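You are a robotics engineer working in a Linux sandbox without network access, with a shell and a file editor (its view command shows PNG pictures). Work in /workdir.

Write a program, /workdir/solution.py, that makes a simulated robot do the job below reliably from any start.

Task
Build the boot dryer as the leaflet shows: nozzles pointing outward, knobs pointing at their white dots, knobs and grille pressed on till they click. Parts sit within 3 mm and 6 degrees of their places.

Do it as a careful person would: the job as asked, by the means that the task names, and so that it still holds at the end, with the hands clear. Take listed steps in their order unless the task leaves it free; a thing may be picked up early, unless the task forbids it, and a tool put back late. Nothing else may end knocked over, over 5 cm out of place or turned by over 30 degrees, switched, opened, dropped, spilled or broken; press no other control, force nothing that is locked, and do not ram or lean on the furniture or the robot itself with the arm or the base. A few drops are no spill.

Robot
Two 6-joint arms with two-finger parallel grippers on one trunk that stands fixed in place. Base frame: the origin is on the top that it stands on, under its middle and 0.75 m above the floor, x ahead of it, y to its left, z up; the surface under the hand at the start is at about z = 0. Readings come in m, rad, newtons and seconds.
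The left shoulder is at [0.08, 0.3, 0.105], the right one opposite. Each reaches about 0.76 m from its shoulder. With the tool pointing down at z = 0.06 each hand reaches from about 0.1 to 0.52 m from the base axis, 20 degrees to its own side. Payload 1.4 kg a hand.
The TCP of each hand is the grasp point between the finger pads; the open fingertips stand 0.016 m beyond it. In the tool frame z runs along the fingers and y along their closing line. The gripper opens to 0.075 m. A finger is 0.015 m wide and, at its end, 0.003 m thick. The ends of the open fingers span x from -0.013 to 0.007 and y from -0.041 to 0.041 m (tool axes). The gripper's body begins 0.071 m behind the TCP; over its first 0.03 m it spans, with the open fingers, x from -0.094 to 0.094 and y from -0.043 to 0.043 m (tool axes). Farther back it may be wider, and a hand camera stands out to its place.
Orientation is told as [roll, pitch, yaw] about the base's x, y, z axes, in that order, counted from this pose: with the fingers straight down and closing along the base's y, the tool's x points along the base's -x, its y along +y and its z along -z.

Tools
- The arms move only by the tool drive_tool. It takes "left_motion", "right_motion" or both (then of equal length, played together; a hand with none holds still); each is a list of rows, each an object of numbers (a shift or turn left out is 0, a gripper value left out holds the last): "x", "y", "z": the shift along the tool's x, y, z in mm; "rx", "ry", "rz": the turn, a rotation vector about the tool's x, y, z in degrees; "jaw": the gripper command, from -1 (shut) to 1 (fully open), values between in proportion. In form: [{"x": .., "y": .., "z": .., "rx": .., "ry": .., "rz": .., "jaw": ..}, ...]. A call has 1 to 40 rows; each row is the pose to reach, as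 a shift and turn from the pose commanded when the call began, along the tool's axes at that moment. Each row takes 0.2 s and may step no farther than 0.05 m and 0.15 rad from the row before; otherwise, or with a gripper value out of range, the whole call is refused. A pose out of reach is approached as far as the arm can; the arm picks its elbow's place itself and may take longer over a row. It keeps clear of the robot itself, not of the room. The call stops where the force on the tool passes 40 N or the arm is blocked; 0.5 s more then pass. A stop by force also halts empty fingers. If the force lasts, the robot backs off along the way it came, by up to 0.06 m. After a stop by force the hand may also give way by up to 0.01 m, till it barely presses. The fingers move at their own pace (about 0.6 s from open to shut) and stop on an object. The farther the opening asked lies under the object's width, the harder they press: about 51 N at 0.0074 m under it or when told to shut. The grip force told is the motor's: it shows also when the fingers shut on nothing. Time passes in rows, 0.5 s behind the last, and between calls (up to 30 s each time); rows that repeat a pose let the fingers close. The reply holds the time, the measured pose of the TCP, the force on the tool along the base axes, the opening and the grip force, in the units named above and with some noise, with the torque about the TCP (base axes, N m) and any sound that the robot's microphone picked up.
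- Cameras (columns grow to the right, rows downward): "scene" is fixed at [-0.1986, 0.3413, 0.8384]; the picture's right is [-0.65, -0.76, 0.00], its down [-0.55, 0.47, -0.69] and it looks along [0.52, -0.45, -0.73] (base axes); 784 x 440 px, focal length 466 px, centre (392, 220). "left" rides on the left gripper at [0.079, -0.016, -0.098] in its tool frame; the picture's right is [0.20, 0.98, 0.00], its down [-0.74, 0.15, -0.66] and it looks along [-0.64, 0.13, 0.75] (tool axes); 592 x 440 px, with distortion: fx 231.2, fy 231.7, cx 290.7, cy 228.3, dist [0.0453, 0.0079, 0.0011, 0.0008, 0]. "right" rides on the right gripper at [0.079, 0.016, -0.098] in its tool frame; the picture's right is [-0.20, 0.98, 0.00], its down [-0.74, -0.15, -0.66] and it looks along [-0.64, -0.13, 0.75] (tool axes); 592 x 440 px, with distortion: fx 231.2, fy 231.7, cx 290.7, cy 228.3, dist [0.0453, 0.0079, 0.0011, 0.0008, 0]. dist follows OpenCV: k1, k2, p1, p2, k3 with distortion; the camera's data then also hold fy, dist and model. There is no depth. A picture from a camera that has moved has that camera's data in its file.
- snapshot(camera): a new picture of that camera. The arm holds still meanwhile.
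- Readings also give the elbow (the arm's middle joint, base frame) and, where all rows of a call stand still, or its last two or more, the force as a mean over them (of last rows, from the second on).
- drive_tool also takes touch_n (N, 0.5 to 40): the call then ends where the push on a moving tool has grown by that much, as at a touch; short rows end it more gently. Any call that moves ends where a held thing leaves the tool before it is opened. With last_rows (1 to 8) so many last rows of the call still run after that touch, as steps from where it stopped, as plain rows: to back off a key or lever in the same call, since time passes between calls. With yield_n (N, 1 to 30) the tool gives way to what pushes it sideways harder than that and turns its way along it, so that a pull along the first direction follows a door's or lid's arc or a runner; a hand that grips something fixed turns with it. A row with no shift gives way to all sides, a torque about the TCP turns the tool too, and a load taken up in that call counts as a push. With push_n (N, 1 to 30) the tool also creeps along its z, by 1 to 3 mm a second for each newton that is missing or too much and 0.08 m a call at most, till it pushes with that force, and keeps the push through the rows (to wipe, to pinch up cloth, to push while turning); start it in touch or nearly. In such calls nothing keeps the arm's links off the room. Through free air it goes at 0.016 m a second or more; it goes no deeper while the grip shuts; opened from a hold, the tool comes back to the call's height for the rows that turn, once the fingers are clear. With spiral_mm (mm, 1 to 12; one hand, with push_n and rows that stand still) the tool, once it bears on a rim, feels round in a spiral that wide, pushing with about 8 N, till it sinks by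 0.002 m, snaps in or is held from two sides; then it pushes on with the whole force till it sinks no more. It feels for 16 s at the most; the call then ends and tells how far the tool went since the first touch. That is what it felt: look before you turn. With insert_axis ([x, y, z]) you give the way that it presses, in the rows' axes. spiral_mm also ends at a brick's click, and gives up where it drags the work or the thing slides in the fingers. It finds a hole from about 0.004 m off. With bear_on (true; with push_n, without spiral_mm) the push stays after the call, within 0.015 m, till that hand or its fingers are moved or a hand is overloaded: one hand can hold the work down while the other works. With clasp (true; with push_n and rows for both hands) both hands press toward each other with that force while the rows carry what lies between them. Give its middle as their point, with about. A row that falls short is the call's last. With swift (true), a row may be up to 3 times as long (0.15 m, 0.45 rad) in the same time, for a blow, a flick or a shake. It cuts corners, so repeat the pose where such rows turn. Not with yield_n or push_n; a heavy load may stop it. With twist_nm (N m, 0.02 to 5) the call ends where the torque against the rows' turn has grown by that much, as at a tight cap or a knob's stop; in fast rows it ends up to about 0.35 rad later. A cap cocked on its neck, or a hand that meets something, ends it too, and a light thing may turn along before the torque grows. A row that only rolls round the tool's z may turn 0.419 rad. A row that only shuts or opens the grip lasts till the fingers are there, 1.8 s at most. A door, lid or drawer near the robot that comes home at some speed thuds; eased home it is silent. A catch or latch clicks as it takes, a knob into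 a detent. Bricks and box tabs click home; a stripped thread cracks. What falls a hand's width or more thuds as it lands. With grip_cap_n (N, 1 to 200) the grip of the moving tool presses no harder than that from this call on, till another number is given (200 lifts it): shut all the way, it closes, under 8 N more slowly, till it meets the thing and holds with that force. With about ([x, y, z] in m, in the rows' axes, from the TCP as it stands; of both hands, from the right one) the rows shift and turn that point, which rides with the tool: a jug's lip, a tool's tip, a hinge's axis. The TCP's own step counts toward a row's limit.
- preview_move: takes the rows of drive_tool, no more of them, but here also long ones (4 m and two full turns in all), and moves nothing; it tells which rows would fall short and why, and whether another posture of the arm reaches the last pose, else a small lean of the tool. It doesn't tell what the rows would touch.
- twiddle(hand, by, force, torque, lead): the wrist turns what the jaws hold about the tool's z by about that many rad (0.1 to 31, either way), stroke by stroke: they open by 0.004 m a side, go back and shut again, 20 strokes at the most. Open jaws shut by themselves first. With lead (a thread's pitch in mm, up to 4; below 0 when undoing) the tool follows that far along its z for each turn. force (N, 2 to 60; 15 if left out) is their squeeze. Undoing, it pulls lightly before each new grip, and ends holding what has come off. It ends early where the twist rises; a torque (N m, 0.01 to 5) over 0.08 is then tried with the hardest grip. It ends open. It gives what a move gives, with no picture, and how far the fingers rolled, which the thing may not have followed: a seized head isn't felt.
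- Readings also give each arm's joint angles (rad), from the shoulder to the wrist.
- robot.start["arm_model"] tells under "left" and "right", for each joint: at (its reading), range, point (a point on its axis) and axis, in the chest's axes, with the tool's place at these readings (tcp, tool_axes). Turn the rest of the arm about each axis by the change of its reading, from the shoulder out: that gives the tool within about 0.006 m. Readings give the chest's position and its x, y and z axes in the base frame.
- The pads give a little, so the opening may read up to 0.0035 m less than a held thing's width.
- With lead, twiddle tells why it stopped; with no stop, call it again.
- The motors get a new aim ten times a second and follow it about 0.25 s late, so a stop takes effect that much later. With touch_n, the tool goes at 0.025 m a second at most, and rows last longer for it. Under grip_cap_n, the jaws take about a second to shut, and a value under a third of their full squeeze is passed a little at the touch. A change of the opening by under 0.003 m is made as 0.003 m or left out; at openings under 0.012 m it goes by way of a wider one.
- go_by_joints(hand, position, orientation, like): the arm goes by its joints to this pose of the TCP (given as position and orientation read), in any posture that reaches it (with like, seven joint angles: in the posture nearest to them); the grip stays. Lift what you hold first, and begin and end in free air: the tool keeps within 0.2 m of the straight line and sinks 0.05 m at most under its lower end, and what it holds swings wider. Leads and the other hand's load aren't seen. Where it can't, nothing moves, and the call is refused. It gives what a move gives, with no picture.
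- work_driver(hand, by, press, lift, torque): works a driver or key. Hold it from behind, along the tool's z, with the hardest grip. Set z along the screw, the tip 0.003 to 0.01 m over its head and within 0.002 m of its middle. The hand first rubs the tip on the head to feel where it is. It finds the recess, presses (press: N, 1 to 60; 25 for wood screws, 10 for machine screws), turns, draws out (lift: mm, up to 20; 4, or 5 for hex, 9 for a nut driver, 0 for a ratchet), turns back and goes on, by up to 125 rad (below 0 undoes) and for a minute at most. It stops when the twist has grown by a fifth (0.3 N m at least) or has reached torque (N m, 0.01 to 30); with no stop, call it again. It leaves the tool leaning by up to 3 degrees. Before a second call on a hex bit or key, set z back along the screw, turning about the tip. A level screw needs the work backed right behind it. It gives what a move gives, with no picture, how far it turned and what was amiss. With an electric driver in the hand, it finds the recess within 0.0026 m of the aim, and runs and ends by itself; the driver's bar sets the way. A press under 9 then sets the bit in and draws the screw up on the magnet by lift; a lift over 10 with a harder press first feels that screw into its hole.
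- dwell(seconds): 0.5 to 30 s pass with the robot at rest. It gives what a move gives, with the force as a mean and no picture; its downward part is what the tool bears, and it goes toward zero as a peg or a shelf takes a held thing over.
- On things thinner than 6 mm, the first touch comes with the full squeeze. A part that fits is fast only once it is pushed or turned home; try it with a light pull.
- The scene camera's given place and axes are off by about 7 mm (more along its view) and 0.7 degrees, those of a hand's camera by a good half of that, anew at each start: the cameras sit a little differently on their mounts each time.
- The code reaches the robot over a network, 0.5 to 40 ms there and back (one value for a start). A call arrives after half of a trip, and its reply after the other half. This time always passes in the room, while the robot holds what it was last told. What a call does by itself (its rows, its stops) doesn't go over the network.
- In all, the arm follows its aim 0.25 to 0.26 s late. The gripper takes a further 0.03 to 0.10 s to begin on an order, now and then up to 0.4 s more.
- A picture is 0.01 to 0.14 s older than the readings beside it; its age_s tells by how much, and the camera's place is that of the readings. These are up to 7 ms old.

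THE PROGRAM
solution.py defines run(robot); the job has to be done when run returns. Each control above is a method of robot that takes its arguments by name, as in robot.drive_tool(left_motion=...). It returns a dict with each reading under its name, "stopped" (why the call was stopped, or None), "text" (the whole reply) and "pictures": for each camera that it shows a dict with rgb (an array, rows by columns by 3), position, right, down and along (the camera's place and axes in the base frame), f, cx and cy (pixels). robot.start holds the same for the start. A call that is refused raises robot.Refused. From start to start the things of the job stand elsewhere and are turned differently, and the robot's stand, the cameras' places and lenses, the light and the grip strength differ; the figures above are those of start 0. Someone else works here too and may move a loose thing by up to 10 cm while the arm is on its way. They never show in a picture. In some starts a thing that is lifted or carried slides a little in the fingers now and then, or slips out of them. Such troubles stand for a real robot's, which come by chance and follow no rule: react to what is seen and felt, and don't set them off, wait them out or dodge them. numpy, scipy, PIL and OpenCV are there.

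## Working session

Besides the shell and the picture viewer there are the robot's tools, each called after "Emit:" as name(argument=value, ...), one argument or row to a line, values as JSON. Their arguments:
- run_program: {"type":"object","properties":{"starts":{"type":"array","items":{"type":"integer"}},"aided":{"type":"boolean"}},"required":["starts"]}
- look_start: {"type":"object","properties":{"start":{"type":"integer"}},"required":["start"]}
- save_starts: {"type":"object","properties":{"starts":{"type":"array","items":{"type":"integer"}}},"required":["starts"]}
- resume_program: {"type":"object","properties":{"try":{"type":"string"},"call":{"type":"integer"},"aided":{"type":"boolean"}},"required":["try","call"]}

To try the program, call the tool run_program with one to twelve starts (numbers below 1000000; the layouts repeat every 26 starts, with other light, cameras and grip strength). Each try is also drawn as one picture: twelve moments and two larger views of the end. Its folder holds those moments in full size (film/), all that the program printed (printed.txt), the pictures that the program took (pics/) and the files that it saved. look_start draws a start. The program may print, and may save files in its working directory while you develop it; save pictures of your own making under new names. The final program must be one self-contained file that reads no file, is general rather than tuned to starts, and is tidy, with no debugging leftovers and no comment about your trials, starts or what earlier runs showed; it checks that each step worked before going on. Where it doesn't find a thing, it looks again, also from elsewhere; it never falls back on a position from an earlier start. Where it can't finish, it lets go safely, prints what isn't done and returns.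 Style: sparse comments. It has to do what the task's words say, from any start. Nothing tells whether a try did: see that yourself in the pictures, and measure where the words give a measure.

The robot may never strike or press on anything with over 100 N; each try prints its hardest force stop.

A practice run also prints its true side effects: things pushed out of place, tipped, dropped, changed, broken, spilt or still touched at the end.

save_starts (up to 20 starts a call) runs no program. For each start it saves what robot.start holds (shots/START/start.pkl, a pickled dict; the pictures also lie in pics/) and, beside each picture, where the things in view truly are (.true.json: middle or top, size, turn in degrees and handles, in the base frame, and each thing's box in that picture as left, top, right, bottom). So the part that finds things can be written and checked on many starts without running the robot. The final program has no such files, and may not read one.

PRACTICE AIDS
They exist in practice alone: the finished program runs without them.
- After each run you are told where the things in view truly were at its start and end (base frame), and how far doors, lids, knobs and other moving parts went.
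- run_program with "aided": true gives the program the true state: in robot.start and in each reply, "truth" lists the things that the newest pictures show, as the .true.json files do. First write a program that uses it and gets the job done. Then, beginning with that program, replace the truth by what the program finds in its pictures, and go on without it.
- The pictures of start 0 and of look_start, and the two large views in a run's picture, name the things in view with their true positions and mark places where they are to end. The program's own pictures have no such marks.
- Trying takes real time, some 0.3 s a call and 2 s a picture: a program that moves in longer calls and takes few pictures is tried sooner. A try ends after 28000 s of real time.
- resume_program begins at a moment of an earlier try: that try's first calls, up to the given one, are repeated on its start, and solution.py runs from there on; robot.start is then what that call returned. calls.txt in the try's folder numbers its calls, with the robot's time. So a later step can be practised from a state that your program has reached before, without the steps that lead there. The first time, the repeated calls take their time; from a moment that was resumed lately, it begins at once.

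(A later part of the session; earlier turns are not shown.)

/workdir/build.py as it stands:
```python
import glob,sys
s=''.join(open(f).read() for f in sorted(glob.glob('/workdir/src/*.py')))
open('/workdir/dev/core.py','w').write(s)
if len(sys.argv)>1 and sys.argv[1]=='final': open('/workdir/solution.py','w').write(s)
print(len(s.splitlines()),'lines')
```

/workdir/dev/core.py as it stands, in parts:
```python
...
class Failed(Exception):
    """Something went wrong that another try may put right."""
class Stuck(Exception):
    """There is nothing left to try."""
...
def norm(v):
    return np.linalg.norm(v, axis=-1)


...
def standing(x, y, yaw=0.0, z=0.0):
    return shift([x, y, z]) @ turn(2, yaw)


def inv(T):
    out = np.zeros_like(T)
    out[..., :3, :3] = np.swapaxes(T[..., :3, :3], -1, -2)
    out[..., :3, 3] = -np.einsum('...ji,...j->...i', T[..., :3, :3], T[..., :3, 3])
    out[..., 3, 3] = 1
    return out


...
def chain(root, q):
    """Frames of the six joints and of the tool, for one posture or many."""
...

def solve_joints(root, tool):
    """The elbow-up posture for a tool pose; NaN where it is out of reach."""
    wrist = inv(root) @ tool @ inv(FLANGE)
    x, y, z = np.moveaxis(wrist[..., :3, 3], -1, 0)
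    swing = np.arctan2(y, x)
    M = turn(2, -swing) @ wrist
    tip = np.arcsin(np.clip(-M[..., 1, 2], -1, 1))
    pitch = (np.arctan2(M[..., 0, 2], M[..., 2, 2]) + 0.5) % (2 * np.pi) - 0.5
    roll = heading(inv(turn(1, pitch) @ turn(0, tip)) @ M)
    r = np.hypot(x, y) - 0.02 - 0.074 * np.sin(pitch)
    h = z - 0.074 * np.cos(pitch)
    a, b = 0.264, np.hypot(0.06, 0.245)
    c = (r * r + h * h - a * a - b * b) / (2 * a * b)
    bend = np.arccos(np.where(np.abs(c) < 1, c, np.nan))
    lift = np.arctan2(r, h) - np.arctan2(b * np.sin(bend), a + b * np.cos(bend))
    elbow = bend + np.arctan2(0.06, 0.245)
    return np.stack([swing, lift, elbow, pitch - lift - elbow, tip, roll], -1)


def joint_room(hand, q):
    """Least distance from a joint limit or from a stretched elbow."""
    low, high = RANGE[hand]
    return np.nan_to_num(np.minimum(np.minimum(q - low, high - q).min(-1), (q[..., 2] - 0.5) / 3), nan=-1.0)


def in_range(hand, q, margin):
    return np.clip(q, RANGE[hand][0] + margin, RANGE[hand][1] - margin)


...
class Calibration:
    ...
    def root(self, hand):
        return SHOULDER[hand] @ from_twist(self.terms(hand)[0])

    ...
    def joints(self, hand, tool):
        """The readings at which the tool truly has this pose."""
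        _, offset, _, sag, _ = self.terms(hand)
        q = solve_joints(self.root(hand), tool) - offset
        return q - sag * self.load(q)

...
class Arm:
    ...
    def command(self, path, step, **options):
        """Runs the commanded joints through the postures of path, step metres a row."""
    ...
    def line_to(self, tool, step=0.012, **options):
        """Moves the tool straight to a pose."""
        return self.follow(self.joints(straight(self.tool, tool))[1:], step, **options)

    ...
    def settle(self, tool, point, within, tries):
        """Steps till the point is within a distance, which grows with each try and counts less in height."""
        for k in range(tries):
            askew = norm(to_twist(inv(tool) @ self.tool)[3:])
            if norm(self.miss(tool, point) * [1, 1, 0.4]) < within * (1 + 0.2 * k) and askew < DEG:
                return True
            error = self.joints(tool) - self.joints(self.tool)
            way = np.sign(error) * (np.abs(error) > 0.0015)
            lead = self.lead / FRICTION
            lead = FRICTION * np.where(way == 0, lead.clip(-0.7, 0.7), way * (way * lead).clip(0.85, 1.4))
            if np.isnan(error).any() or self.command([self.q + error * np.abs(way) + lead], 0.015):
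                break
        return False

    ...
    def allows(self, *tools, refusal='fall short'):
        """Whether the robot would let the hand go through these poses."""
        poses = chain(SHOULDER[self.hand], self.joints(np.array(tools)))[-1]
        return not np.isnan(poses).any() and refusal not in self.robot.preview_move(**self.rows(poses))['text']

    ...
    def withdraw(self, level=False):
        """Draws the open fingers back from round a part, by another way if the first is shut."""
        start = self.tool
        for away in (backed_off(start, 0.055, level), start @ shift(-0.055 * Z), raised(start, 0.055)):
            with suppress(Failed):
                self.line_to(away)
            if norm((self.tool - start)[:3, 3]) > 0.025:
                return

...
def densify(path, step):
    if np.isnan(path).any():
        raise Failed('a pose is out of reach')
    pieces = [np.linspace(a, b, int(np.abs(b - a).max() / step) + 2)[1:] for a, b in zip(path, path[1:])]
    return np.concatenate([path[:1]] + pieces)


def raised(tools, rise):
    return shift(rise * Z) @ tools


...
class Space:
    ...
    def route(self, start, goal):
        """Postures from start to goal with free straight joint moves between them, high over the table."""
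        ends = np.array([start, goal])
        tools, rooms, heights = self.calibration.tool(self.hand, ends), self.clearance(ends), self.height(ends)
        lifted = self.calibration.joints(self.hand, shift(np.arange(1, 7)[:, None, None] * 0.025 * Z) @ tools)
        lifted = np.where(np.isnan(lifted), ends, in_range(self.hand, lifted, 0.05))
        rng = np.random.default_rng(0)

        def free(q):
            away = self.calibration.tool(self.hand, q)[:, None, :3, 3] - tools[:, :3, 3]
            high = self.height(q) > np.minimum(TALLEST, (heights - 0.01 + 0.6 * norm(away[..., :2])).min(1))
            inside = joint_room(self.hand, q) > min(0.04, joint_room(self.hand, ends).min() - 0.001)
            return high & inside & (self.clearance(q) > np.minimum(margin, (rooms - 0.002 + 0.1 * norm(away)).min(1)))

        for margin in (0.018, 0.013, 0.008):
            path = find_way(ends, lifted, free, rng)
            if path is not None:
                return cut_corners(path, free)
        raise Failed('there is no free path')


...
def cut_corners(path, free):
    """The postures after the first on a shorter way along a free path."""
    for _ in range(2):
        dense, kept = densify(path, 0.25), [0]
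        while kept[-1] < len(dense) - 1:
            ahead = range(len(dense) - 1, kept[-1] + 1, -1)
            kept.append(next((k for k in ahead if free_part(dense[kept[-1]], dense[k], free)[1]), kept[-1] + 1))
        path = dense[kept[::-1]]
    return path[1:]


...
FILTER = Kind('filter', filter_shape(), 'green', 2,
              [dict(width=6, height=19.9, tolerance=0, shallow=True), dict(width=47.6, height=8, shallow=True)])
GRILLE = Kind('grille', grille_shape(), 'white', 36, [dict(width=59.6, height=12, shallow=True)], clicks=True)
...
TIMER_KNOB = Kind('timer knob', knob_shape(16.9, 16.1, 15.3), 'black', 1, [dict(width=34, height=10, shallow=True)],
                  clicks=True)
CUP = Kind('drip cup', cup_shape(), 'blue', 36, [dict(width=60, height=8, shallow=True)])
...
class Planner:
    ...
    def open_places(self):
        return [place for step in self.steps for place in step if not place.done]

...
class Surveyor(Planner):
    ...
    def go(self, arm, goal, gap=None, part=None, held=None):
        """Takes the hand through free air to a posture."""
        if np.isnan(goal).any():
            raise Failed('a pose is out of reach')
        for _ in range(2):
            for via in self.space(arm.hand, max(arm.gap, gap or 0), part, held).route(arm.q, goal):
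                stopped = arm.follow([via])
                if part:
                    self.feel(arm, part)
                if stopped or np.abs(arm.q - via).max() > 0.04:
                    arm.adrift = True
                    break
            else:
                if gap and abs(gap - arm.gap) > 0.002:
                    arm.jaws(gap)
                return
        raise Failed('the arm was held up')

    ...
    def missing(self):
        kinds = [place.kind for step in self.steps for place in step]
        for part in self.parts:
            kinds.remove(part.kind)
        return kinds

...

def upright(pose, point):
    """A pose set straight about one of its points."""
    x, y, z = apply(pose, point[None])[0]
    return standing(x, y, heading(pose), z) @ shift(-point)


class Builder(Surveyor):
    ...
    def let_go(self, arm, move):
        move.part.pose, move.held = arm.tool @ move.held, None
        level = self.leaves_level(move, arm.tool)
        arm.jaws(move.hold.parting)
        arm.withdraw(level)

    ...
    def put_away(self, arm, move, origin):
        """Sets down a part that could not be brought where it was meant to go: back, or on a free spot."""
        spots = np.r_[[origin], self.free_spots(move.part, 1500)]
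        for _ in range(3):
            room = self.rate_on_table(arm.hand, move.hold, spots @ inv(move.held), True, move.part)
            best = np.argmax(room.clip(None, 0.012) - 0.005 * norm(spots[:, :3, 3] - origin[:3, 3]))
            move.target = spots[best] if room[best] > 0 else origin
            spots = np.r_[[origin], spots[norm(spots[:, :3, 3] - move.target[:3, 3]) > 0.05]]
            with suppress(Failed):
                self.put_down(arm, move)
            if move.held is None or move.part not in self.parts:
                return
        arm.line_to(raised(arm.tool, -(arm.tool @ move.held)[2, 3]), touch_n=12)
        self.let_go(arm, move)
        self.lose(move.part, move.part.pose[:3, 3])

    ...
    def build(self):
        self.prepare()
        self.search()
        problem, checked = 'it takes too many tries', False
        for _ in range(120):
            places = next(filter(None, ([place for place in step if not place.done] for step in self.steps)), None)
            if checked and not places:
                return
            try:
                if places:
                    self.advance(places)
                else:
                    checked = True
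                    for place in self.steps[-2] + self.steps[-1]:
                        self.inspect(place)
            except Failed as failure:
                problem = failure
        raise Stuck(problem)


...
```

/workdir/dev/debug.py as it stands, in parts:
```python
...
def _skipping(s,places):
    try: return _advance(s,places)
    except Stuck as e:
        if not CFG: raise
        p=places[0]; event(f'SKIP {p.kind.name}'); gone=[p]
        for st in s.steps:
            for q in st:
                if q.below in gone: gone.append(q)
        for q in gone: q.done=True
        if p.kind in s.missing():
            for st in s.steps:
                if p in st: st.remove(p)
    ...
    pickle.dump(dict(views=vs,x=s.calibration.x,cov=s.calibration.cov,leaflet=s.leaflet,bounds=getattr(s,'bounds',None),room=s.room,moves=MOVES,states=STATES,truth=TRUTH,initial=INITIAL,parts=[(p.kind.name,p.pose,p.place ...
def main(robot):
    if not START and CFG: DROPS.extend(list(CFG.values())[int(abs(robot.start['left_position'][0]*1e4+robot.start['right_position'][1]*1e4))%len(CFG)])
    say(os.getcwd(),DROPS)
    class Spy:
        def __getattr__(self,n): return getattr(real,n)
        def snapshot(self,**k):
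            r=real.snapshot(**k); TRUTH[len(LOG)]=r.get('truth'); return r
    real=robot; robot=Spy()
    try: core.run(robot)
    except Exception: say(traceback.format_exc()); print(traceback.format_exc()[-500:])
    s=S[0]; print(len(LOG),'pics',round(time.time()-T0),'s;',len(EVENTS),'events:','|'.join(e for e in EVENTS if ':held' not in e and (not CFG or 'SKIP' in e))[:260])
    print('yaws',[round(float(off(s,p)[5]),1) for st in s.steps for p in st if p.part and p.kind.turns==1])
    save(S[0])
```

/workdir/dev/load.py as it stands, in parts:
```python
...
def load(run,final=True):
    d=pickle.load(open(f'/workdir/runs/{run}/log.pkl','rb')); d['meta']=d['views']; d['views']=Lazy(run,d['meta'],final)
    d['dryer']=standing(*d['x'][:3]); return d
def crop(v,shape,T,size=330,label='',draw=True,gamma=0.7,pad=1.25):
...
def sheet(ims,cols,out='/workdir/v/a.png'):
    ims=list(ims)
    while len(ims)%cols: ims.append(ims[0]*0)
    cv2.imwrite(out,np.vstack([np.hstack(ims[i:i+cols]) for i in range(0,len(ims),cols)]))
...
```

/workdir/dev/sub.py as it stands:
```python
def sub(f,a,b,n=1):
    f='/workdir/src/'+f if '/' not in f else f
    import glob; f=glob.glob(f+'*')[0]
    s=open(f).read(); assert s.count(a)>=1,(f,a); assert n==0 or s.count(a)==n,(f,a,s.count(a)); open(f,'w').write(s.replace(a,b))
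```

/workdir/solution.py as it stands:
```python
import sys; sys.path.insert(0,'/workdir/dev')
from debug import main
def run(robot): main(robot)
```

```bash
cd /workdir/dev && python3 - <<'EOF'
from sub import sub
sub('00','''def solve_joints(root, tool):
    """The elbow-up posture for a tool pose; NaN where it is out of reach."""
''','''def solve_joints(root, tool, least_bend=0.0):
    """The elbow-up posture for a tool pose, or the nearest that leaves the elbow bent by some angle."""
''')
sub('00','''    c = (r * r + h * h - a * a - b * b) / (2 * a * b)
    bend = np.arccos(np.where(np.abs(c) < 1, c, np.nan))
''','''    bend = np.arccos(np.clip((r * r + h * h - a * a - b * b) / (2 * a * b), -1, np.cos(least_bend)))
''')
sub('00','''    return np.nan_to_num(np.minimum(np.minimum(q - low, high - q).min(-1), (q[..., 2] - 0.5) / 3), nan=-1.0)
''','''    return np.minimum(np.minimum(q - low, high - q).min(-1), (q[..., 2] - 0.5) / 3)


def outreach(q):
    """How far the wrist is in front of the first joint's axis."""
    return chain(np.eye(4), q * [0, 1, 1, 1, 1, 1])[4][..., 0, 3]
''')
sub('30','''        q = solve_joints(self.root(hand), tool) - offset
''','''        q = solve_joints(self.root(hand), tool, 0.24 + offset[2]) - offset
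''')
sub('40','''            if np.isnan(error).any() or self.command(''','''            if self.command(''')
sub('40','''        return not np.isnan(poses).any() and refusal not in self.robot''','''        return refusal not in self.robot''')
sub('40','''    if np.isnan(path).any():
        raise Failed('a pose is out of reach')
    pieces''','''    pieces''')
sub('50','''        lifted = np.where(np.isnan(lifted), ends, in_range(self.hand, lifted, 0.05))
        rng = np.random.default_rng(0)
''','''        lifted, rng = in_range(self.hand, lifted, 0.05), np.random.default_rng(0)
''')
sub('50','''            return high & inside &''','''            inside &= outreach(q) > min(0.05, outreach(ends).min() - 0.005)
            return high & inside &''')
sub('80','''        if np.isnan(goal).any():
            raise Failed('a pose is out of reach')
        for _ in range(2):''','''        for _ in range(2):''')
sub('90','''        arm.line_to(raised(arm.tool, -(arm.tool @ move.held)[2, 3]), touch_n=12)
        self.let_go(arm, move)
''','''        with suppress(Failed):
            arm.line_to(raised(arm.tool, -(arm.tool @ move.held)[2, 3]), touch_n=12)
        self.let_go(arm, move)
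''')
sub('90','''        problem, checked = 'it takes too many tries', False
        for _ in range(120):
            places = next(filter(None, ([place for place in step if not place.done] for step in self.steps)), None)
            if checked and not places:
                return
''','''        problem, checked, fewest = 'it takes too many tries', False, np.inf
        while True:
            places = next(filter(None, ([place for place in step if not place.done] for step in self.steps)), None)
            if checked and not places:
                return
            now = max(arm.reply['t'] for arm in self.arms.values())
            if len(self.open_places()) < fewest:
                fewest, since, tries = len(self.open_places()), now, 0
            tries += 1
            if tries > 30 or now > since + PATIENCE:
                raise Stuck(problem)
''')
sub('90','''                problem = failure
        raise Stuck(problem)
''','''                problem = failure
''')
sub('90','''def upright(pose, point):''','''PATIENCE = 800


def upright(pose, point):''')
s=open('debug.py').read()
s=s.replace("""        if p.kind in s.missing():""","""        s.steps[-2:]=[[q for q in st if q not in gone or q.kind not in s.missing()] for st in s.steps[-2:]]
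        if p.kind in s.missing():""")
s=s.replace("def main(robot):","""_inspect=Builder.inspect
Builder.inspect=lambda s,place,*a: _inspect(s,place,*a) if place.part else None
def main(robot):""")
open('debug.py','w').write(s)
EOF
cd ..; grep -n "nan" src/*.py; python3 build.py; grep "^!!\|CARRY" runs/037_start167/debug.txt | cut -c1-110 | grep -v GUARD | head -24; cd dev; python3 - <<'EOF'
from load import *
ims=[]
for r,name,P,ns in (('038_start222',GRILLE,(0.372,0.073),(140,)),('038_start224',GRILLE,(0.459,0.112),None),('038_start220',CUP,(0.277,-0.579),None),('038_start211',TIMER_KNOB,(0.142,-0.08),None),('038_start216',FILTER,(0.213,-0.052),None),('038_start220',FILTER,(0.243,0.139),None)):
    d=load(r); t0={'038_start222':976,'038_start224':453,'038_start211':942}.get(r,943 if name is CUP else 399 if '216' in r else 329)
    c=[i for i,e in enumerate(d['meta']) if t0<e['t']<t0+130 and e['camera']!='scene']
    c=[i for i in c if (inv(d['meta'][i]['final'])@[*P,0.01,1])[2]>0.05 and np.abs((inv(d['meta'][i]['final'])@[*P,0.01,1])[:2]).max()<0.8*(inv(d['meta'][i]['final'])@[*P,0.01,1])[2]]
    for i in sorted(c,key=lambda i:norm(d['meta'][i]['final'][:3,3]-[*P,0]))[:2]:
        v=d['views'][i]; ims.append(crop(v,name.shape,inv(v.pose)@standing(*P),250,f'{r[-3:]} #{i}',False,pad=1.8))
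sheet(ims,6)
EOF
```

```text
2440 lines
187s CARRY cedar block right relay from [  -6. -348.] to [ 108. -513.] yaw -11 tilt -39 w 14 score 4 keep 17 w
!! 205:replan cedar block
205s CARRY cedar block right relay from [  -5. -356.] to [  46. -473.] yaw -144 tilt -17 w 14 score 4 keep 17 
!! 222:F ot get round the cedar block@g
222s CARRY cedar block right relay from [  -5. -359.] to [  43. -503.] yaw -25 tilt -24 w 14 score 4 keep 17 w
!! 239:F ot get round the cedar block@g
239s CARRY cedar block right relay from [  -4. -358.] to [  93. -471.] yaw -121 tilt -33 w 14 score 2 keep 17 
!! 257:F ot get round the cedar block@g
257s CARRY cedar block right relay from [  -4. -358.] to [  29. -511.] yaw -24 tilt -29 w 14 score 2 keep 17 w
!! 274:F ot get round the cedar block@g
274s CARRY filter left place from [416. 186.] to [30.  0.] yaw 90 tilt 12 w 6 score 81 keep 17 wall 294
326s CARRY cedar block right relay from [  -4. -359.] to [  92. -479.] yaw 174 tilt -30 w 14 score 6 keep 14 w
!! 351:F ot get round the cedar block@g
357s CARRY cedar block right relay from [  -5. -357.] to [   3. -500.] yaw 35 tilt -17 w 14 score 7 keep 17 wa
!! 376:F ot get round the cedar block@g
379s CARRY cedar block right relay from [  -5. -359.] to [  23. -484.] yaw 23 tilt -24 w 14 score 7 keep 17 wa
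408s CARRY cedar block right place from [  20. -486.] to [97.  0.] yaw 90 tilt 12 w 40 score 85 keep 17 wall 4
447s CARRY grille left place from [319. 185.] to [30.  0.] yaw -60 tilt 12 w 60 score 85 keep 17 wall 497
497s CARRY heat knob right place from [ 255. -292.] to [-38.   0.] yaw 90 tilt 12 w 29 score 83 keep 17 wall 5
536s CARRY timer knob right place from [ 200. -276.] to [-92.   0.] yaw 90 tilt 12 w 34 score 85 keep 17 wall 
594s CARRY drip cup right place from [ 176. -428.] to [ 68. -85.] yaw 0 tilt 0 w 60 score 81 keep 17 wall 797
648s CARRY drip cup right place from [ -9. 132.] to [-68. -85.] yaw 0 tilt 0 w 60 score 81 keep 17 wall 843
687s CARRY drip cup right place from [ 363. -501.] to [-68.  85.] yaw 0 tilt 0 w 60 score 81 keep 17 wall 886
731s CARRY drip cup left place from [566. 259.] to [68. 85.] yaw -40 tilt -12 w 60 score 67 keep 17 wall 938
```

View /workdir/v/a.png

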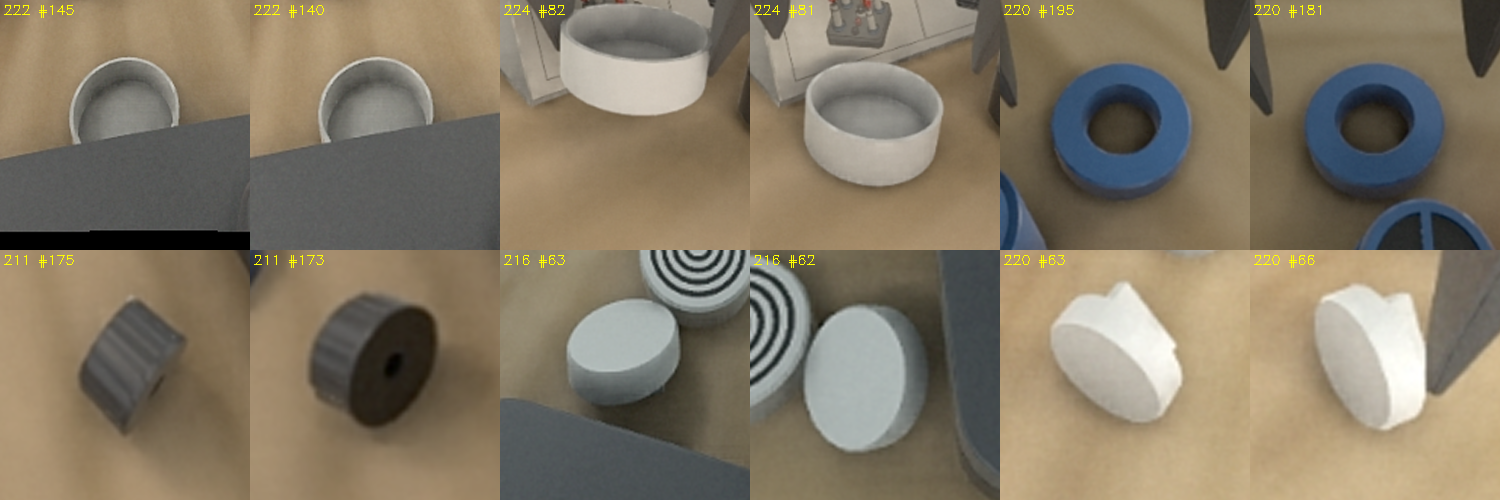

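```bash
cd /workdir; ls; ls src dev | head -150; wc -l src/*.py; cat dev/t63.py
```

```text
build.py
d1
dev
pics
runs
shots
solution.py
src
start0
v
dev:
__pycache__
ba.py
ba2.py
ba3.py
ba4.py
config.json
core.py
debug.py
exp1.py
exp2.py
exp3.py
exp4.py
exp5.py
guard.py
guard_b.pkl
guard_in.pkl
guard_x.npy
kin.py
layouts
load.py
mont.py
mv.py
ov.py
prev_rows.pkl
shapes.py
show.py
show2.py
sub.py
sv.py
t1.py
t10.py
t11.py
t12.py
t13.py
t14.py
t15.py
t16.py
t17.py
t18.py
t19.py
t2.py
t20.py
t21.py
t22.py
t23.py
t24.py
t25.py
t26.py
t27.py
t28.py
t29.py
t3.py
t30.py
t31.py
t32.py
t33.py
t34.py
t35.py
t36.py
t37.py
t38.py
t39.py
t4.py
t40.py
t41.py
t42.py
t43.py
t44.py
t45.py
t46.py
t47.py
t48.py
t49.py
t5.py
t50.py
t51.py
t52.py
t53.py
t54.py
t55.py
t56.py
t57.py
t58.py
t59.py
t6.py
t60.py
t61.py
t62.py
t63.py
t64.py
t65.py
t66.py
t67.py
t68.py
t69.py
t7.py
t70.py
t71.py
t72.py
t73.py
t74.py
t75.py
t76.py
t77.py
t78.py
t79.py
t80.py
t81.py
t82.py
t83.py
t84.py
t85.py
t86.py
t87.py
vis.py
x.py
zoom.py

src:
00_head.py
10_shapes.py
20_vision.py
30_calibration.py
40_arm.py
50_space.py
60_parts.py
65_scene.py
70_finding.py
80_survey.py
90_builder.py
   181 src/00_head.py
   302 src/10_shapes.py
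   245 src/20_vision.py
   119 src/30_calibration.py
   174 src/40_arm.py
   130 src/50_space.py
   174 src/60_parts.py
   281 src/65_scene.py
   144 src/70_finding.py
   354 src/80_survey.py
   336 src/90_builder.py
  2440 total
from load import *
from t14 import simulate
import os
Arm.reaches=lambda self,tool,gap: True
Ls=sorted(int(f[:-4]) for f in os.listdir('layouts'))
for L in (Ls[int(sys.argv[1][1]):: 2] if sys.argv[1][0]=='h' else map(int,sys.argv[1:])):
    r,parts=pickle.load(open(f'layouts/{L}.pkl','rb')); s,d=restore(r,parts); simulate(s,str(L))
```

```bash
cd /workdir; python3 build.py; cat src/00_head.py src/30_calibration.py src/40_arm.py
```

```text
2440 lines
"""Builds the boot dryer from its loose parts.

The hand cameras calibrate the arms on the dryer's base. Each part is then found, gripped, measured
in the fingers, lined up over its place, pushed home and checked by fitting its shape to the pictures.
Lengths are in metres, angles in radians, poses are 4 x 4 matrices in the robot's base frame.
"""
import copy
import itertools
from contextlib import suppress
from dataclasses import dataclass
from functools import cached_property, lru_cache
from types import SimpleNamespace

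import cv2
import numpy as np
from scipy.interpolate import BPoly
from scipy.spatial import ConvexHull
from scipy.spatial.transform import Rotation

MM = 0.001
DEG = np.pi / 180
X, Y, Z = np.eye(3)


class Failed(Exception):
    """Something went wrong that another try may put right."""


class Stuck(Exception):
    """There is nothing left to try."""


# ---------------------------------------------------------------- geometry

def norm(v):
    return np.linalg.norm(v, axis=-1)


def unit(v):
    return v / np.maximum(norm(v), 1e-12)[..., None]


def wrap(angle, period=2 * np.pi):
    return (angle + period / 2) % period - period / 2


def shift(p):
    p = np.asarray(p, float)
    T = np.tile(np.eye(4), p.shape[:-1] + (1, 1))
    T[..., :3, 3] = p
    return T


def turn(axis, angle):
    angle = np.asarray(angle, float)
    T = np.tile(np.eye(4), angle.shape + (1, 1))
    i, j = (axis + 1) % 3, (axis + 2) % 3
    T[..., i, i] = T[..., j, j] = np.cos(angle)
    T[..., j, i] = np.sin(angle)
    T[..., i, j] = -np.sin(angle)
    return T


def standing(x, y, yaw=0.0, z=0.0):
    return shift([x, y, z]) @ turn(2, yaw)


def inv(T):
    out = np.zeros_like(T)
    out[..., :3, :3] = np.swapaxes(T[..., :3, :3], -1, -2)
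    out[..., :3, 3] = -np.einsum('...ji,...j->...i', T[..., :3, :3], T[..., :3, 3])
    out[..., 3, 3] = 1
    return out


def apply(T, points):
    return points @ np.swapaxes(T[..., :3, :3], -1, -2) + T[..., None, :3, 3]


def from_twist(x):
    T = shift(x[:3])
    T[:3, :3] = Rotation.from_rotvec(x[3:]).as_matrix()
    return T


def to_twist(T):
    return np.r_[T[:3, 3], Rotation.from_matrix(T[:3, :3]).as_rotvec()]


def adjoint(T):
    R = T[:3, :3]
    return np.block([[R, np.cross(T[:3, 3], R.T).T], [np.zeros((3, 3)), R]])


def heading(T):
    return np.arctan2(T[..., 1, 0], T[..., 0, 0])


def lean(T):
    return np.arccos(np.clip(T[..., 2, 2], -1, 1))


def circle(n):
    a = (np.arange(n) + 0.5) * 2 * np.pi / n
    return np.c_[np.cos(a), np.sin(a), np.zeros(n)]


def grid(*axes):
    return np.stack(np.meshgrid(*axes, indexing='ij'), -1)


def between(a, b, n):
    return np.linspace(a, b, 2 * n + 1)[1::2]


# ---------------------------------------------------------------- arm kinematics

DOWN = np.diag([-1.0, 1, -1, 1])
SHOULDER = {'left': shift([0.06, 0.3, 0.105]), 'right': shift([0.06, -0.3, 0.105])}
JOINT_AXES = (2, 1, 1, 1, 0, 2)
LINKS = shift([[0, 0, 0], [0.02, 0, 0], [0, 0, 0.264], [-0.06, 0, 0.245], [0, 0, 0.074], [0, 0, 0]])
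FLANGE = shift([0.044, 0, 0.1663])
RANGE = {hand: np.array([[low, -1.53, 0.04, -1.535, -1.535, -2.055], [high, 2.05, 3.05, 1.535, 1.535, 2.055]])
         for hand, low, high in (('left', -3.0, 2.55), ('right', -2.55, 3.0))}
MOUNT = {
    hand: from_twist(np.r_[0.0786, 0.0162 * side, -0.0975, Rotation.from_matrix(
        [[-0.2029 * side, -0.7384, -0.6431], [0.9792, -0.1531 * side, -0.1332 * side],
         [0, -0.6567, 0.7542]]).as_rotvec()])
    for hand, side in (('left', -1), ('right', 1))}


def chain(root, q):
    """Frames of the six joints and of the tool, for one posture or many."""
    frames, T = [], root
    for k, axis in enumerate(JOINT_AXES):
        T = T @ LINKS[k] @ turn(axis, q[..., k])
        frames.append(T)
    return frames + [T @ FLANGE]


def joint_twists(back, frames):
    """Per radian of each joint, the twist of the frame whose inverse is back."""
    return np.array([adjoint(back @ T)[:, 3 + axis] for T, axis in zip(frames, JOINT_AXES)]).T


def solve_joints(root, tool, least_bend=0.0):
    """The elbow-up posture for a tool pose, or the nearest that leaves the elbow bent by some angle."""
    wrist = inv(root) @ tool @ inv(FLANGE)
    x, y, z = np.moveaxis(wrist[..., :3, 3], -1, 0)
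    swing = np.arctan2(y, x)
    M = turn(2, -swing) @ wrist
    tip = np.arcsin(np.clip(-M[..., 1, 2], -1, 1))
    pitch = (np.arctan2(M[..., 0, 2], M[..., 2, 2]) + 0.5) % (2 * np.pi) - 0.5
    roll = heading(inv(turn(1, pitch) @ turn(0, tip)) @ M)
    r = np.hypot(x, y) - 0.02 - 0.074 * np.sin(pitch)
    h = z - 0.074 * np.cos(pitch)
    a, b = 0.264, np.hypot(0.06, 0.245)
    bend = np.arccos(np.clip((r * r + h * h - a * a - b * b) / (2 * a * b), -1, np.cos(least_bend)))
    lift = np.arctan2(r, h) - np.arctan2(b * np.sin(bend), a + b * np.cos(bend))
    elbow = bend + np.arctan2(0.06, 0.245)
    return np.stack([swing, lift, elbow, pitch - lift - elbow, tip, roll], -1)


def joint_room(hand, q):
    """Least distance from a joint limit or from a stretched elbow."""
    low, high = RANGE[hand]
    return np.minimum(np.minimum(q - low, high - q).min(-1), (q[..., 2] - 0.5) / 3)


def outreach(q):
    """How far the wrist is in front of the first joint's axis."""
    return chain(np.eye(4), q * [0, 1, 1, 1, 1, 1])[4][..., 0, 3]


def in_range(hand, q, margin):
    return np.clip(q, RANGE[hand][0] + margin, RANGE[hand][1] - margin)


def pointing(position, yaw, tilt):
    """A tool pose whose fingers lean by tilt from straight down toward the heading yaw."""
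    return shift(position) @ turn(2, yaw) @ turn(1, -np.asarray(tilt)) @ DOWN


# ---------------------------------------------------------------- calibration

class Calibration:
    """The dryer's place and all that the readings get wrong, estimated from pictures of the dryer.

    The state holds the dryer's x, y and yaw, the scene camera's error and, for each arm, the error of its
    foot, its joint offsets, the error of its camera's mount, its joints' sag and their backlash.
    """

    ARM = np.r_[[0.025] * 3, [0.01] * 3, [0.04] * 6, [0.004] * 3, [0.006] * 3,
                0, 0.002, 0.003, 0.01, 0.015, 0, [0.002] * 6] + 1e-6
    START = {'scene': 3, 'left': 9, 'right': 39}
    JITTER = spread_of(0.3 * MM, 0.0015, 0.0015)

    def __init__(self):
        self.x = np.r_[0.3, np.zeros(68)]
        self.cov = np.diag(np.r_[0.1, 0.2, 0.3, [0.007] * 3, [0.01] * 3, self.ARM, self.ARM] ** 2)
        for hand, root in SHOULDER.items():
            self.trust(hand, solve_joints(root, pointing(root[:3, 3] + [0.35, 0, 0.02], 0, 0)), 0.003)
        self.prior = self.x.copy(), self.cov.copy()
        self.samples = []

    def trust(self, hand, q, error):
        """Takes the fingertips' read position at a posture to be right within an error."""
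        *frames, tool = chain(SHOULDER[hand], q)
        back, J = inv(tool), np.zeros((3, len(self.x)))
        J[:, self.START[hand]:][:, :12] = np.c_[adjoint(back @ SHOULDER[hand]), joint_twists(back, frames)][:3]
        self.cov -= self.cov @ J.T @ np.linalg.solve(J @ self.cov @ J.T + error ** 2 * np.eye(3), J @ self.cov)

    @property
    def dryer(self):
        return standing(*self.x[:3])

    def terms(self, hand):
        return self.x[self.START[hand]:][:30].reshape(5, 6)

    def root(self, hand):
        return SHOULDER[hand] @ from_twist(self.terms(hand)[0])

    def mount(self, hand):
        return from_twist(self.terms(hand)[2]) @ MOUNT[hand]

    @staticmethod
    def load(q):
        """Roughly the torque that the arm's weight puts on each joint."""
        upper, fore = q[..., 1], q[..., 1] + q[..., 2]
        hand = fore + q[..., 3]
        wrist = 0.8 * np.sin(hand) + 1.6 * np.sin(hand) * np.cos(q[..., 4])
        elbow = wrist + 5 * np.sin(fore - 0.24)
        none = np.zeros_like(upper)
        return np.stack([none, elbow + 8.4 * np.sin(upper), elbow, wrist, -1.6 * np.cos(hand) * np.sin(q[..., 4]),
                         none], -1)

    def frames(self, hand, q, way=0):
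        _, offset, _, sag, lash = self.terms(hand)
        return chain(self.root(hand), q + offset + sag * self.load(q) + lash * way)

    def tool(self, hand, q, way=0):
        return self.frames(hand, q, way)[-1]

    def joints(self, hand, tool):
        """The readings at which the tool truly has this pose."""
        _, offset, _, sag, _ = self.terms(hand)
        q = solve_joints(self.root(hand), tool, 0.24 + offset[2]) - offset
        return q - sag * self.load(q)

    def camera(self, view):
        """The camera's pose, and the twists of the world in it per unit of each state."""
        J = np.zeros((6, len(self.x)))
        k = self.START[view.camera]
        if view.camera == 'scene':
            J[:, k:k + 6] = -np.eye(6)
            return view.read @ from_twist(self.x[k:k + 6]), J
        frames = self.frames(view.camera, view.q, view.way)
        pose = frames[-1] @ self.mount(view.camera)
        back = inv(pose)
        axes = joint_twists(back, frames)
        J[:, k:k + 30] = -np.hstack([adjoint(back @ self.root(view.camera)), axes, adjoint(back @ frames[-1]),
                                     axes * self.load(view.q), axes * view.way])
        return pose, J

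    def expect(self, view, pose, on_dryer=False):
        """A thing's pose in the camera, the derivative of its twist by the state, and the arm's jitter."""
        camera, J = self.camera(view)
        T = inv(camera) @ pose
        J = adjoint(inv(T)) @ J
        if on_dryer:
            J[:, :3] = adjoint(inv(pose) @ shift(self.dryer[:3, 3]))[:, [0, 1, 5]]
        A = adjoint(inv(T) @ shift(0.12 * Z))
        return T, J, A @ self.JITTER @ A.T

    def doubt(self, hand, q):
        """How unsure the dryer's pose would be in a picture from this posture."""
        _, J, jitter = self.expect(SimpleNamespace(camera=hand, q=q, way=0), self.dryer, True)
        return np.linalg.slogdet(J @ self.cov @ J.T + jitter)[1]

    def add(self, view, measured, information):
        """Takes in the dryer's pose as fitted in a camera's frame; pictures that disagree with the rest count less."""
        camera = SimpleNamespace(camera=view.camera, read=view.read, q=view.q, way=view.way)
        self.samples.append((camera, measured, information))
        mean, cov = self.prior
        for trusted in (camera, camera, None, None):
            A = np.linalg.inv(cov)
            b = A @ (mean - self.x)
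            for view, measured, information in self.samples:
                T, J, jitter = self.expect(view, self.dryer, True)
                W, off = information @ np.linalg.inv(np.eye(6) + jitter @ information), to_twist(inv(T) @ measured)
                W /= 1 if view is trusted else 1 + (off @ W @ off / 25) ** 2
                A, b = A + J.T @ W @ J, b + J.T @ W @ off
            self.cov = np.linalg.inv(A)
            self.x = self.x + self.cov @ b

    def loosen(self, distance):
        """Allows for the dryer having slid by about this much."""
        self.cov = self.cov.copy()
        self.cov[:3, :3] += np.diag([1, 1, 25]) * distance ** 2
        self.prior, self.samples = (self.x.copy(), self.cov.copy()), []


# ---------------------------------------------------------------- motion

OPEN = 0.075
STIFFNESS = np.array([80, 80, 80, 10, 10, 10])
FRICTION = np.array([5.5, 12.5, 14, 12.5, 11, 11]) * 0.001


class Arm:
    """Drives one arm along joint paths, leading each joint by its friction."""

    def __init__(self, robot, hand, calibration):
        self.robot, self.hand, self.calibration = robot, hand, calibration
        self.way = np.zeros(6)
        self.q, self.clicked, self.asked = None, False, {}
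        self.take(robot.start)
        self.aim, self.adrift = self.read, True

    def take(self, reply):
        self.reply = reply
        self.read = shift(reply[self.hand + '_position'])
        self.read[:3, :3] = Rotation.from_euler('xyz', reply[self.hand + '_orientation']).as_matrix() @ DOWN[:3, :3]
        q = solve_joints(SHOULDER[self.hand], self.read)
        if self.q is not None:
            self.way = np.clip(self.way + (q - self.q) / 0.003, -1, 1)
        self.q = q
        self.gap = reply[self.hand + '_finger_gap']
        self.clicked |= 'snap' in reply.get('text', '')

    @property
    def tool(self):
        return self.calibration.tool(self.hand, self.q, self.way)

    @property
    def lead(self):
        """How far each joint's command is ahead of its reading."""
        return solve_joints(SHOULDER[self.hand], self.aim) - self.q

    def joints(self, tool):
        """The posture for a tool pose, as near as the joints' ranges allow."""
        return in_range(self.hand, self.calibration.joints(self.hand, tool), 0.02)

    def rows(self, poses, gap=None):
        rows = []
        for pose in poses:
            x = to_twist(inv(self.aim) @ pose) / np.repeat([MM, DEG], 3)
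            rows.append(dict(zip(('x', 'y', 'z', 'rx', 'ry', 'rz'), x.tolist())))
            if gap is not None:
                rows[-1]['jaw'] = float(np.clip(2 * gap / OPEN - 1, -1, 1))
        return {self.hand + '_motion': rows}

    def drive(self, poses, gap=None, **options):
        """Plays commanded poses; tells whether the arm stopped short."""
        for k in range(0, len(poses), 40):
            part = poses[k:k + 40]
            try:
                self.take(self.robot.drive_tool(**self.rows(part, gap), **options))
            except self.robot.Refused as refusal:
                raise Failed('a move was refused') from refusal
            self.aim = part[-1]
            if self.reply['stopped'] or 'out of reach' in self.reply['text']:
                self.aim, self.adrift = self.read, True
                return True
        return False

    def anchor(self):
        """Makes the commanded pose known again."""
        pose = chain(SHOULDER[self.hand], in_range(self.hand, self.q, 0.01))[-1]
        angles = Rotation.from_matrix((pose @ DOWN)[:3, :3]).as_euler('xyz')
        self.adrift = False
        with suppress(self.robot.Refused):
            self.take(self.robot.go_by_joints(hand=self.hand, position=pose[:3, 3].tolist(),
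                                              orientation=angles.tolist()))
            self.aim = pose

    def command(self, path, step, **options):
        """Runs the commanded joints through the postures of path, step metres a row."""
        if self.adrift:
            self.anchor()
        fine = densify(np.r_[[self.q + self.lead], in_range(self.hand, path, 0.004)], 0.01)
        tools = chain(SHOULDER[self.hand], fine)[-1]
        turns = np.arccos(np.clip((np.einsum('nij,nij->n', tools[1:, :3, :3], tools[:-1, :3, :3]) - 1) / 2, -1, 1))
        cost = np.maximum(norm(np.diff(tools[:, :3, 3], axis=0)) / step, turns / min(0.135, 6 * step))
        cost = np.r_[0, np.cumsum(cost + 1e-9)]
        ease = [0.3, 0.65] if cost[-1] > 4 else []
        steps = np.r_[ease, np.ones(max(1, int(np.ceil(cost[-1] - 2 * sum(ease))))), ease[::-1]]
        marks = np.r_[np.cumsum(steps) / steps.sum(), 1] * cost[-1]
        rows = np.stack([np.interp(marks, cost, column) for column in fine.T], -1)
        return self.drive(chain(SHOULDER[self.hand], rows)[-1], **options)

    def follow(self, path, step=0.035, **options):
        """Moves the joints themselves along path."""
        path = densify(np.r_[[self.q], path], 0.02)
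        moves = np.diff(path, axis=0)
        moving = np.abs(path - path[0]).max(0) > 0.0012
        lead = FRICTION * np.clip(moves / (0.05 * np.abs(moves).max(1, keepdims=True) + 1e-9), -1, 1) * moving
        return self.command(np.r_[[path[0] + lead[0]], path[1:] + lead], step, **options)

    def line_to(self, tool, step=0.012, **options):
        """Moves the tool straight to a pose."""
        return self.follow(self.joints(straight(self.tool, tool))[1:], step, **options)

    def miss(self, tool, point):
        """The way from a point that rides with the tool to where that pose would put it."""
        return (apply(tool, point[None]) - apply(self.tool, point[None]))[0]

    def settle(self, tool, point, within, tries):
        """Steps till the point is within a distance, which grows with each try and counts less in height."""
        for k in range(tries):
            askew = norm(to_twist(inv(tool) @ self.tool)[3:])
            if norm(self.miss(tool, point) * [1, 1, 0.4]) < within * (1 + 0.2 * k) and askew < DEG:
                return True
            error = self.joints(tool) - self.joints(self.tool)
            way = np.sign(error) * (np.abs(error) > 0.0015)
            lead = self.lead / FRICTION
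            lead = FRICTION * np.where(way == 0, lead.clip(-0.7, 0.7), way * (way * lead).clip(0.85, 1.4))
            if self.command([self.q + error * np.abs(way) + lead], 0.015):
                break
        return False

    def press(self, point, force):
        """Bears straight down with a point that rides with the tool, then lets up."""
        *frames, tool = self.calibration.frames(self.hand, self.q)
        lead = -force * joint_twists(shift(-apply(tool, point[None])[0]), frames)[2] / STIFFNESS
        self.command([self.q + lead + np.clip(5 * lead, -FRICTION, FRICTION)], 0.006)
        self.command([self.q], 0.012)

    def allows(self, *tools, refusal='fall short'):
        """Whether the robot would let the hand go through these poses."""
        poses = chain(SHOULDER[self.hand], self.joints(np.array(tools)))[-1]
        return refusal not in self.robot.preview_move(**self.rows(poses))['text']

    def reaches(self, tool, gap):
        """Whether the robot would let the hand have this pose with its jaws at a gap, by whatever way."""
        key = gap, tool.round(4).tobytes()
        if key not in self.asked:
            if abs(self.gap - gap) > 0.003:
                self.jaws(gap)
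            self.asked[key] = self.allows(tool, refusal='no clear posture')
        return self.asked[key]

    def withdraw(self, level=False):
        """Draws the open fingers back from round a part, by another way if the first is shut."""
        start = self.tool
        for away in (backed_off(start, 0.055, level), start @ shift(-0.055 * Z), raised(start, 0.055)):
            with suppress(Failed):
                self.line_to(away)
            if norm((self.tool - start)[:3, 3]) > 0.025:
                return

    def jaws(self, gap):
        self.drive([self.aim] * 2, gap)


def densify(path, step):
    pieces = [np.linspace(a, b, int(np.abs(b - a).max() / step) + 2)[1:] for a, b in zip(path, path[1:])]
    return np.concatenate([path[:1]] + pieces)


def raised(tools, rise):
    return shift(rise * Z) @ tools


def backed_off(tools, by, level=False):
    """Tool poses drawn back, half way between straight up and along the fingers, or else nearly level."""
    away = np.cross(Z, tools[..., :3, 1]) + 0.1 * Z if level else unit(Z - tools[..., :3, 2])
    return shift(away * np.asarray(by)[..., None]) @ tools


def straight(a, b, step=0.008):
    x = to_twist(inv(a) @ b)
    n = int(max(norm(x[:3]) / step, norm(x[3:]) / (6 * step))) + 2
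    return np.array([a @ from_twist(x * k) for k in np.linspace(0, 1, n)])
```

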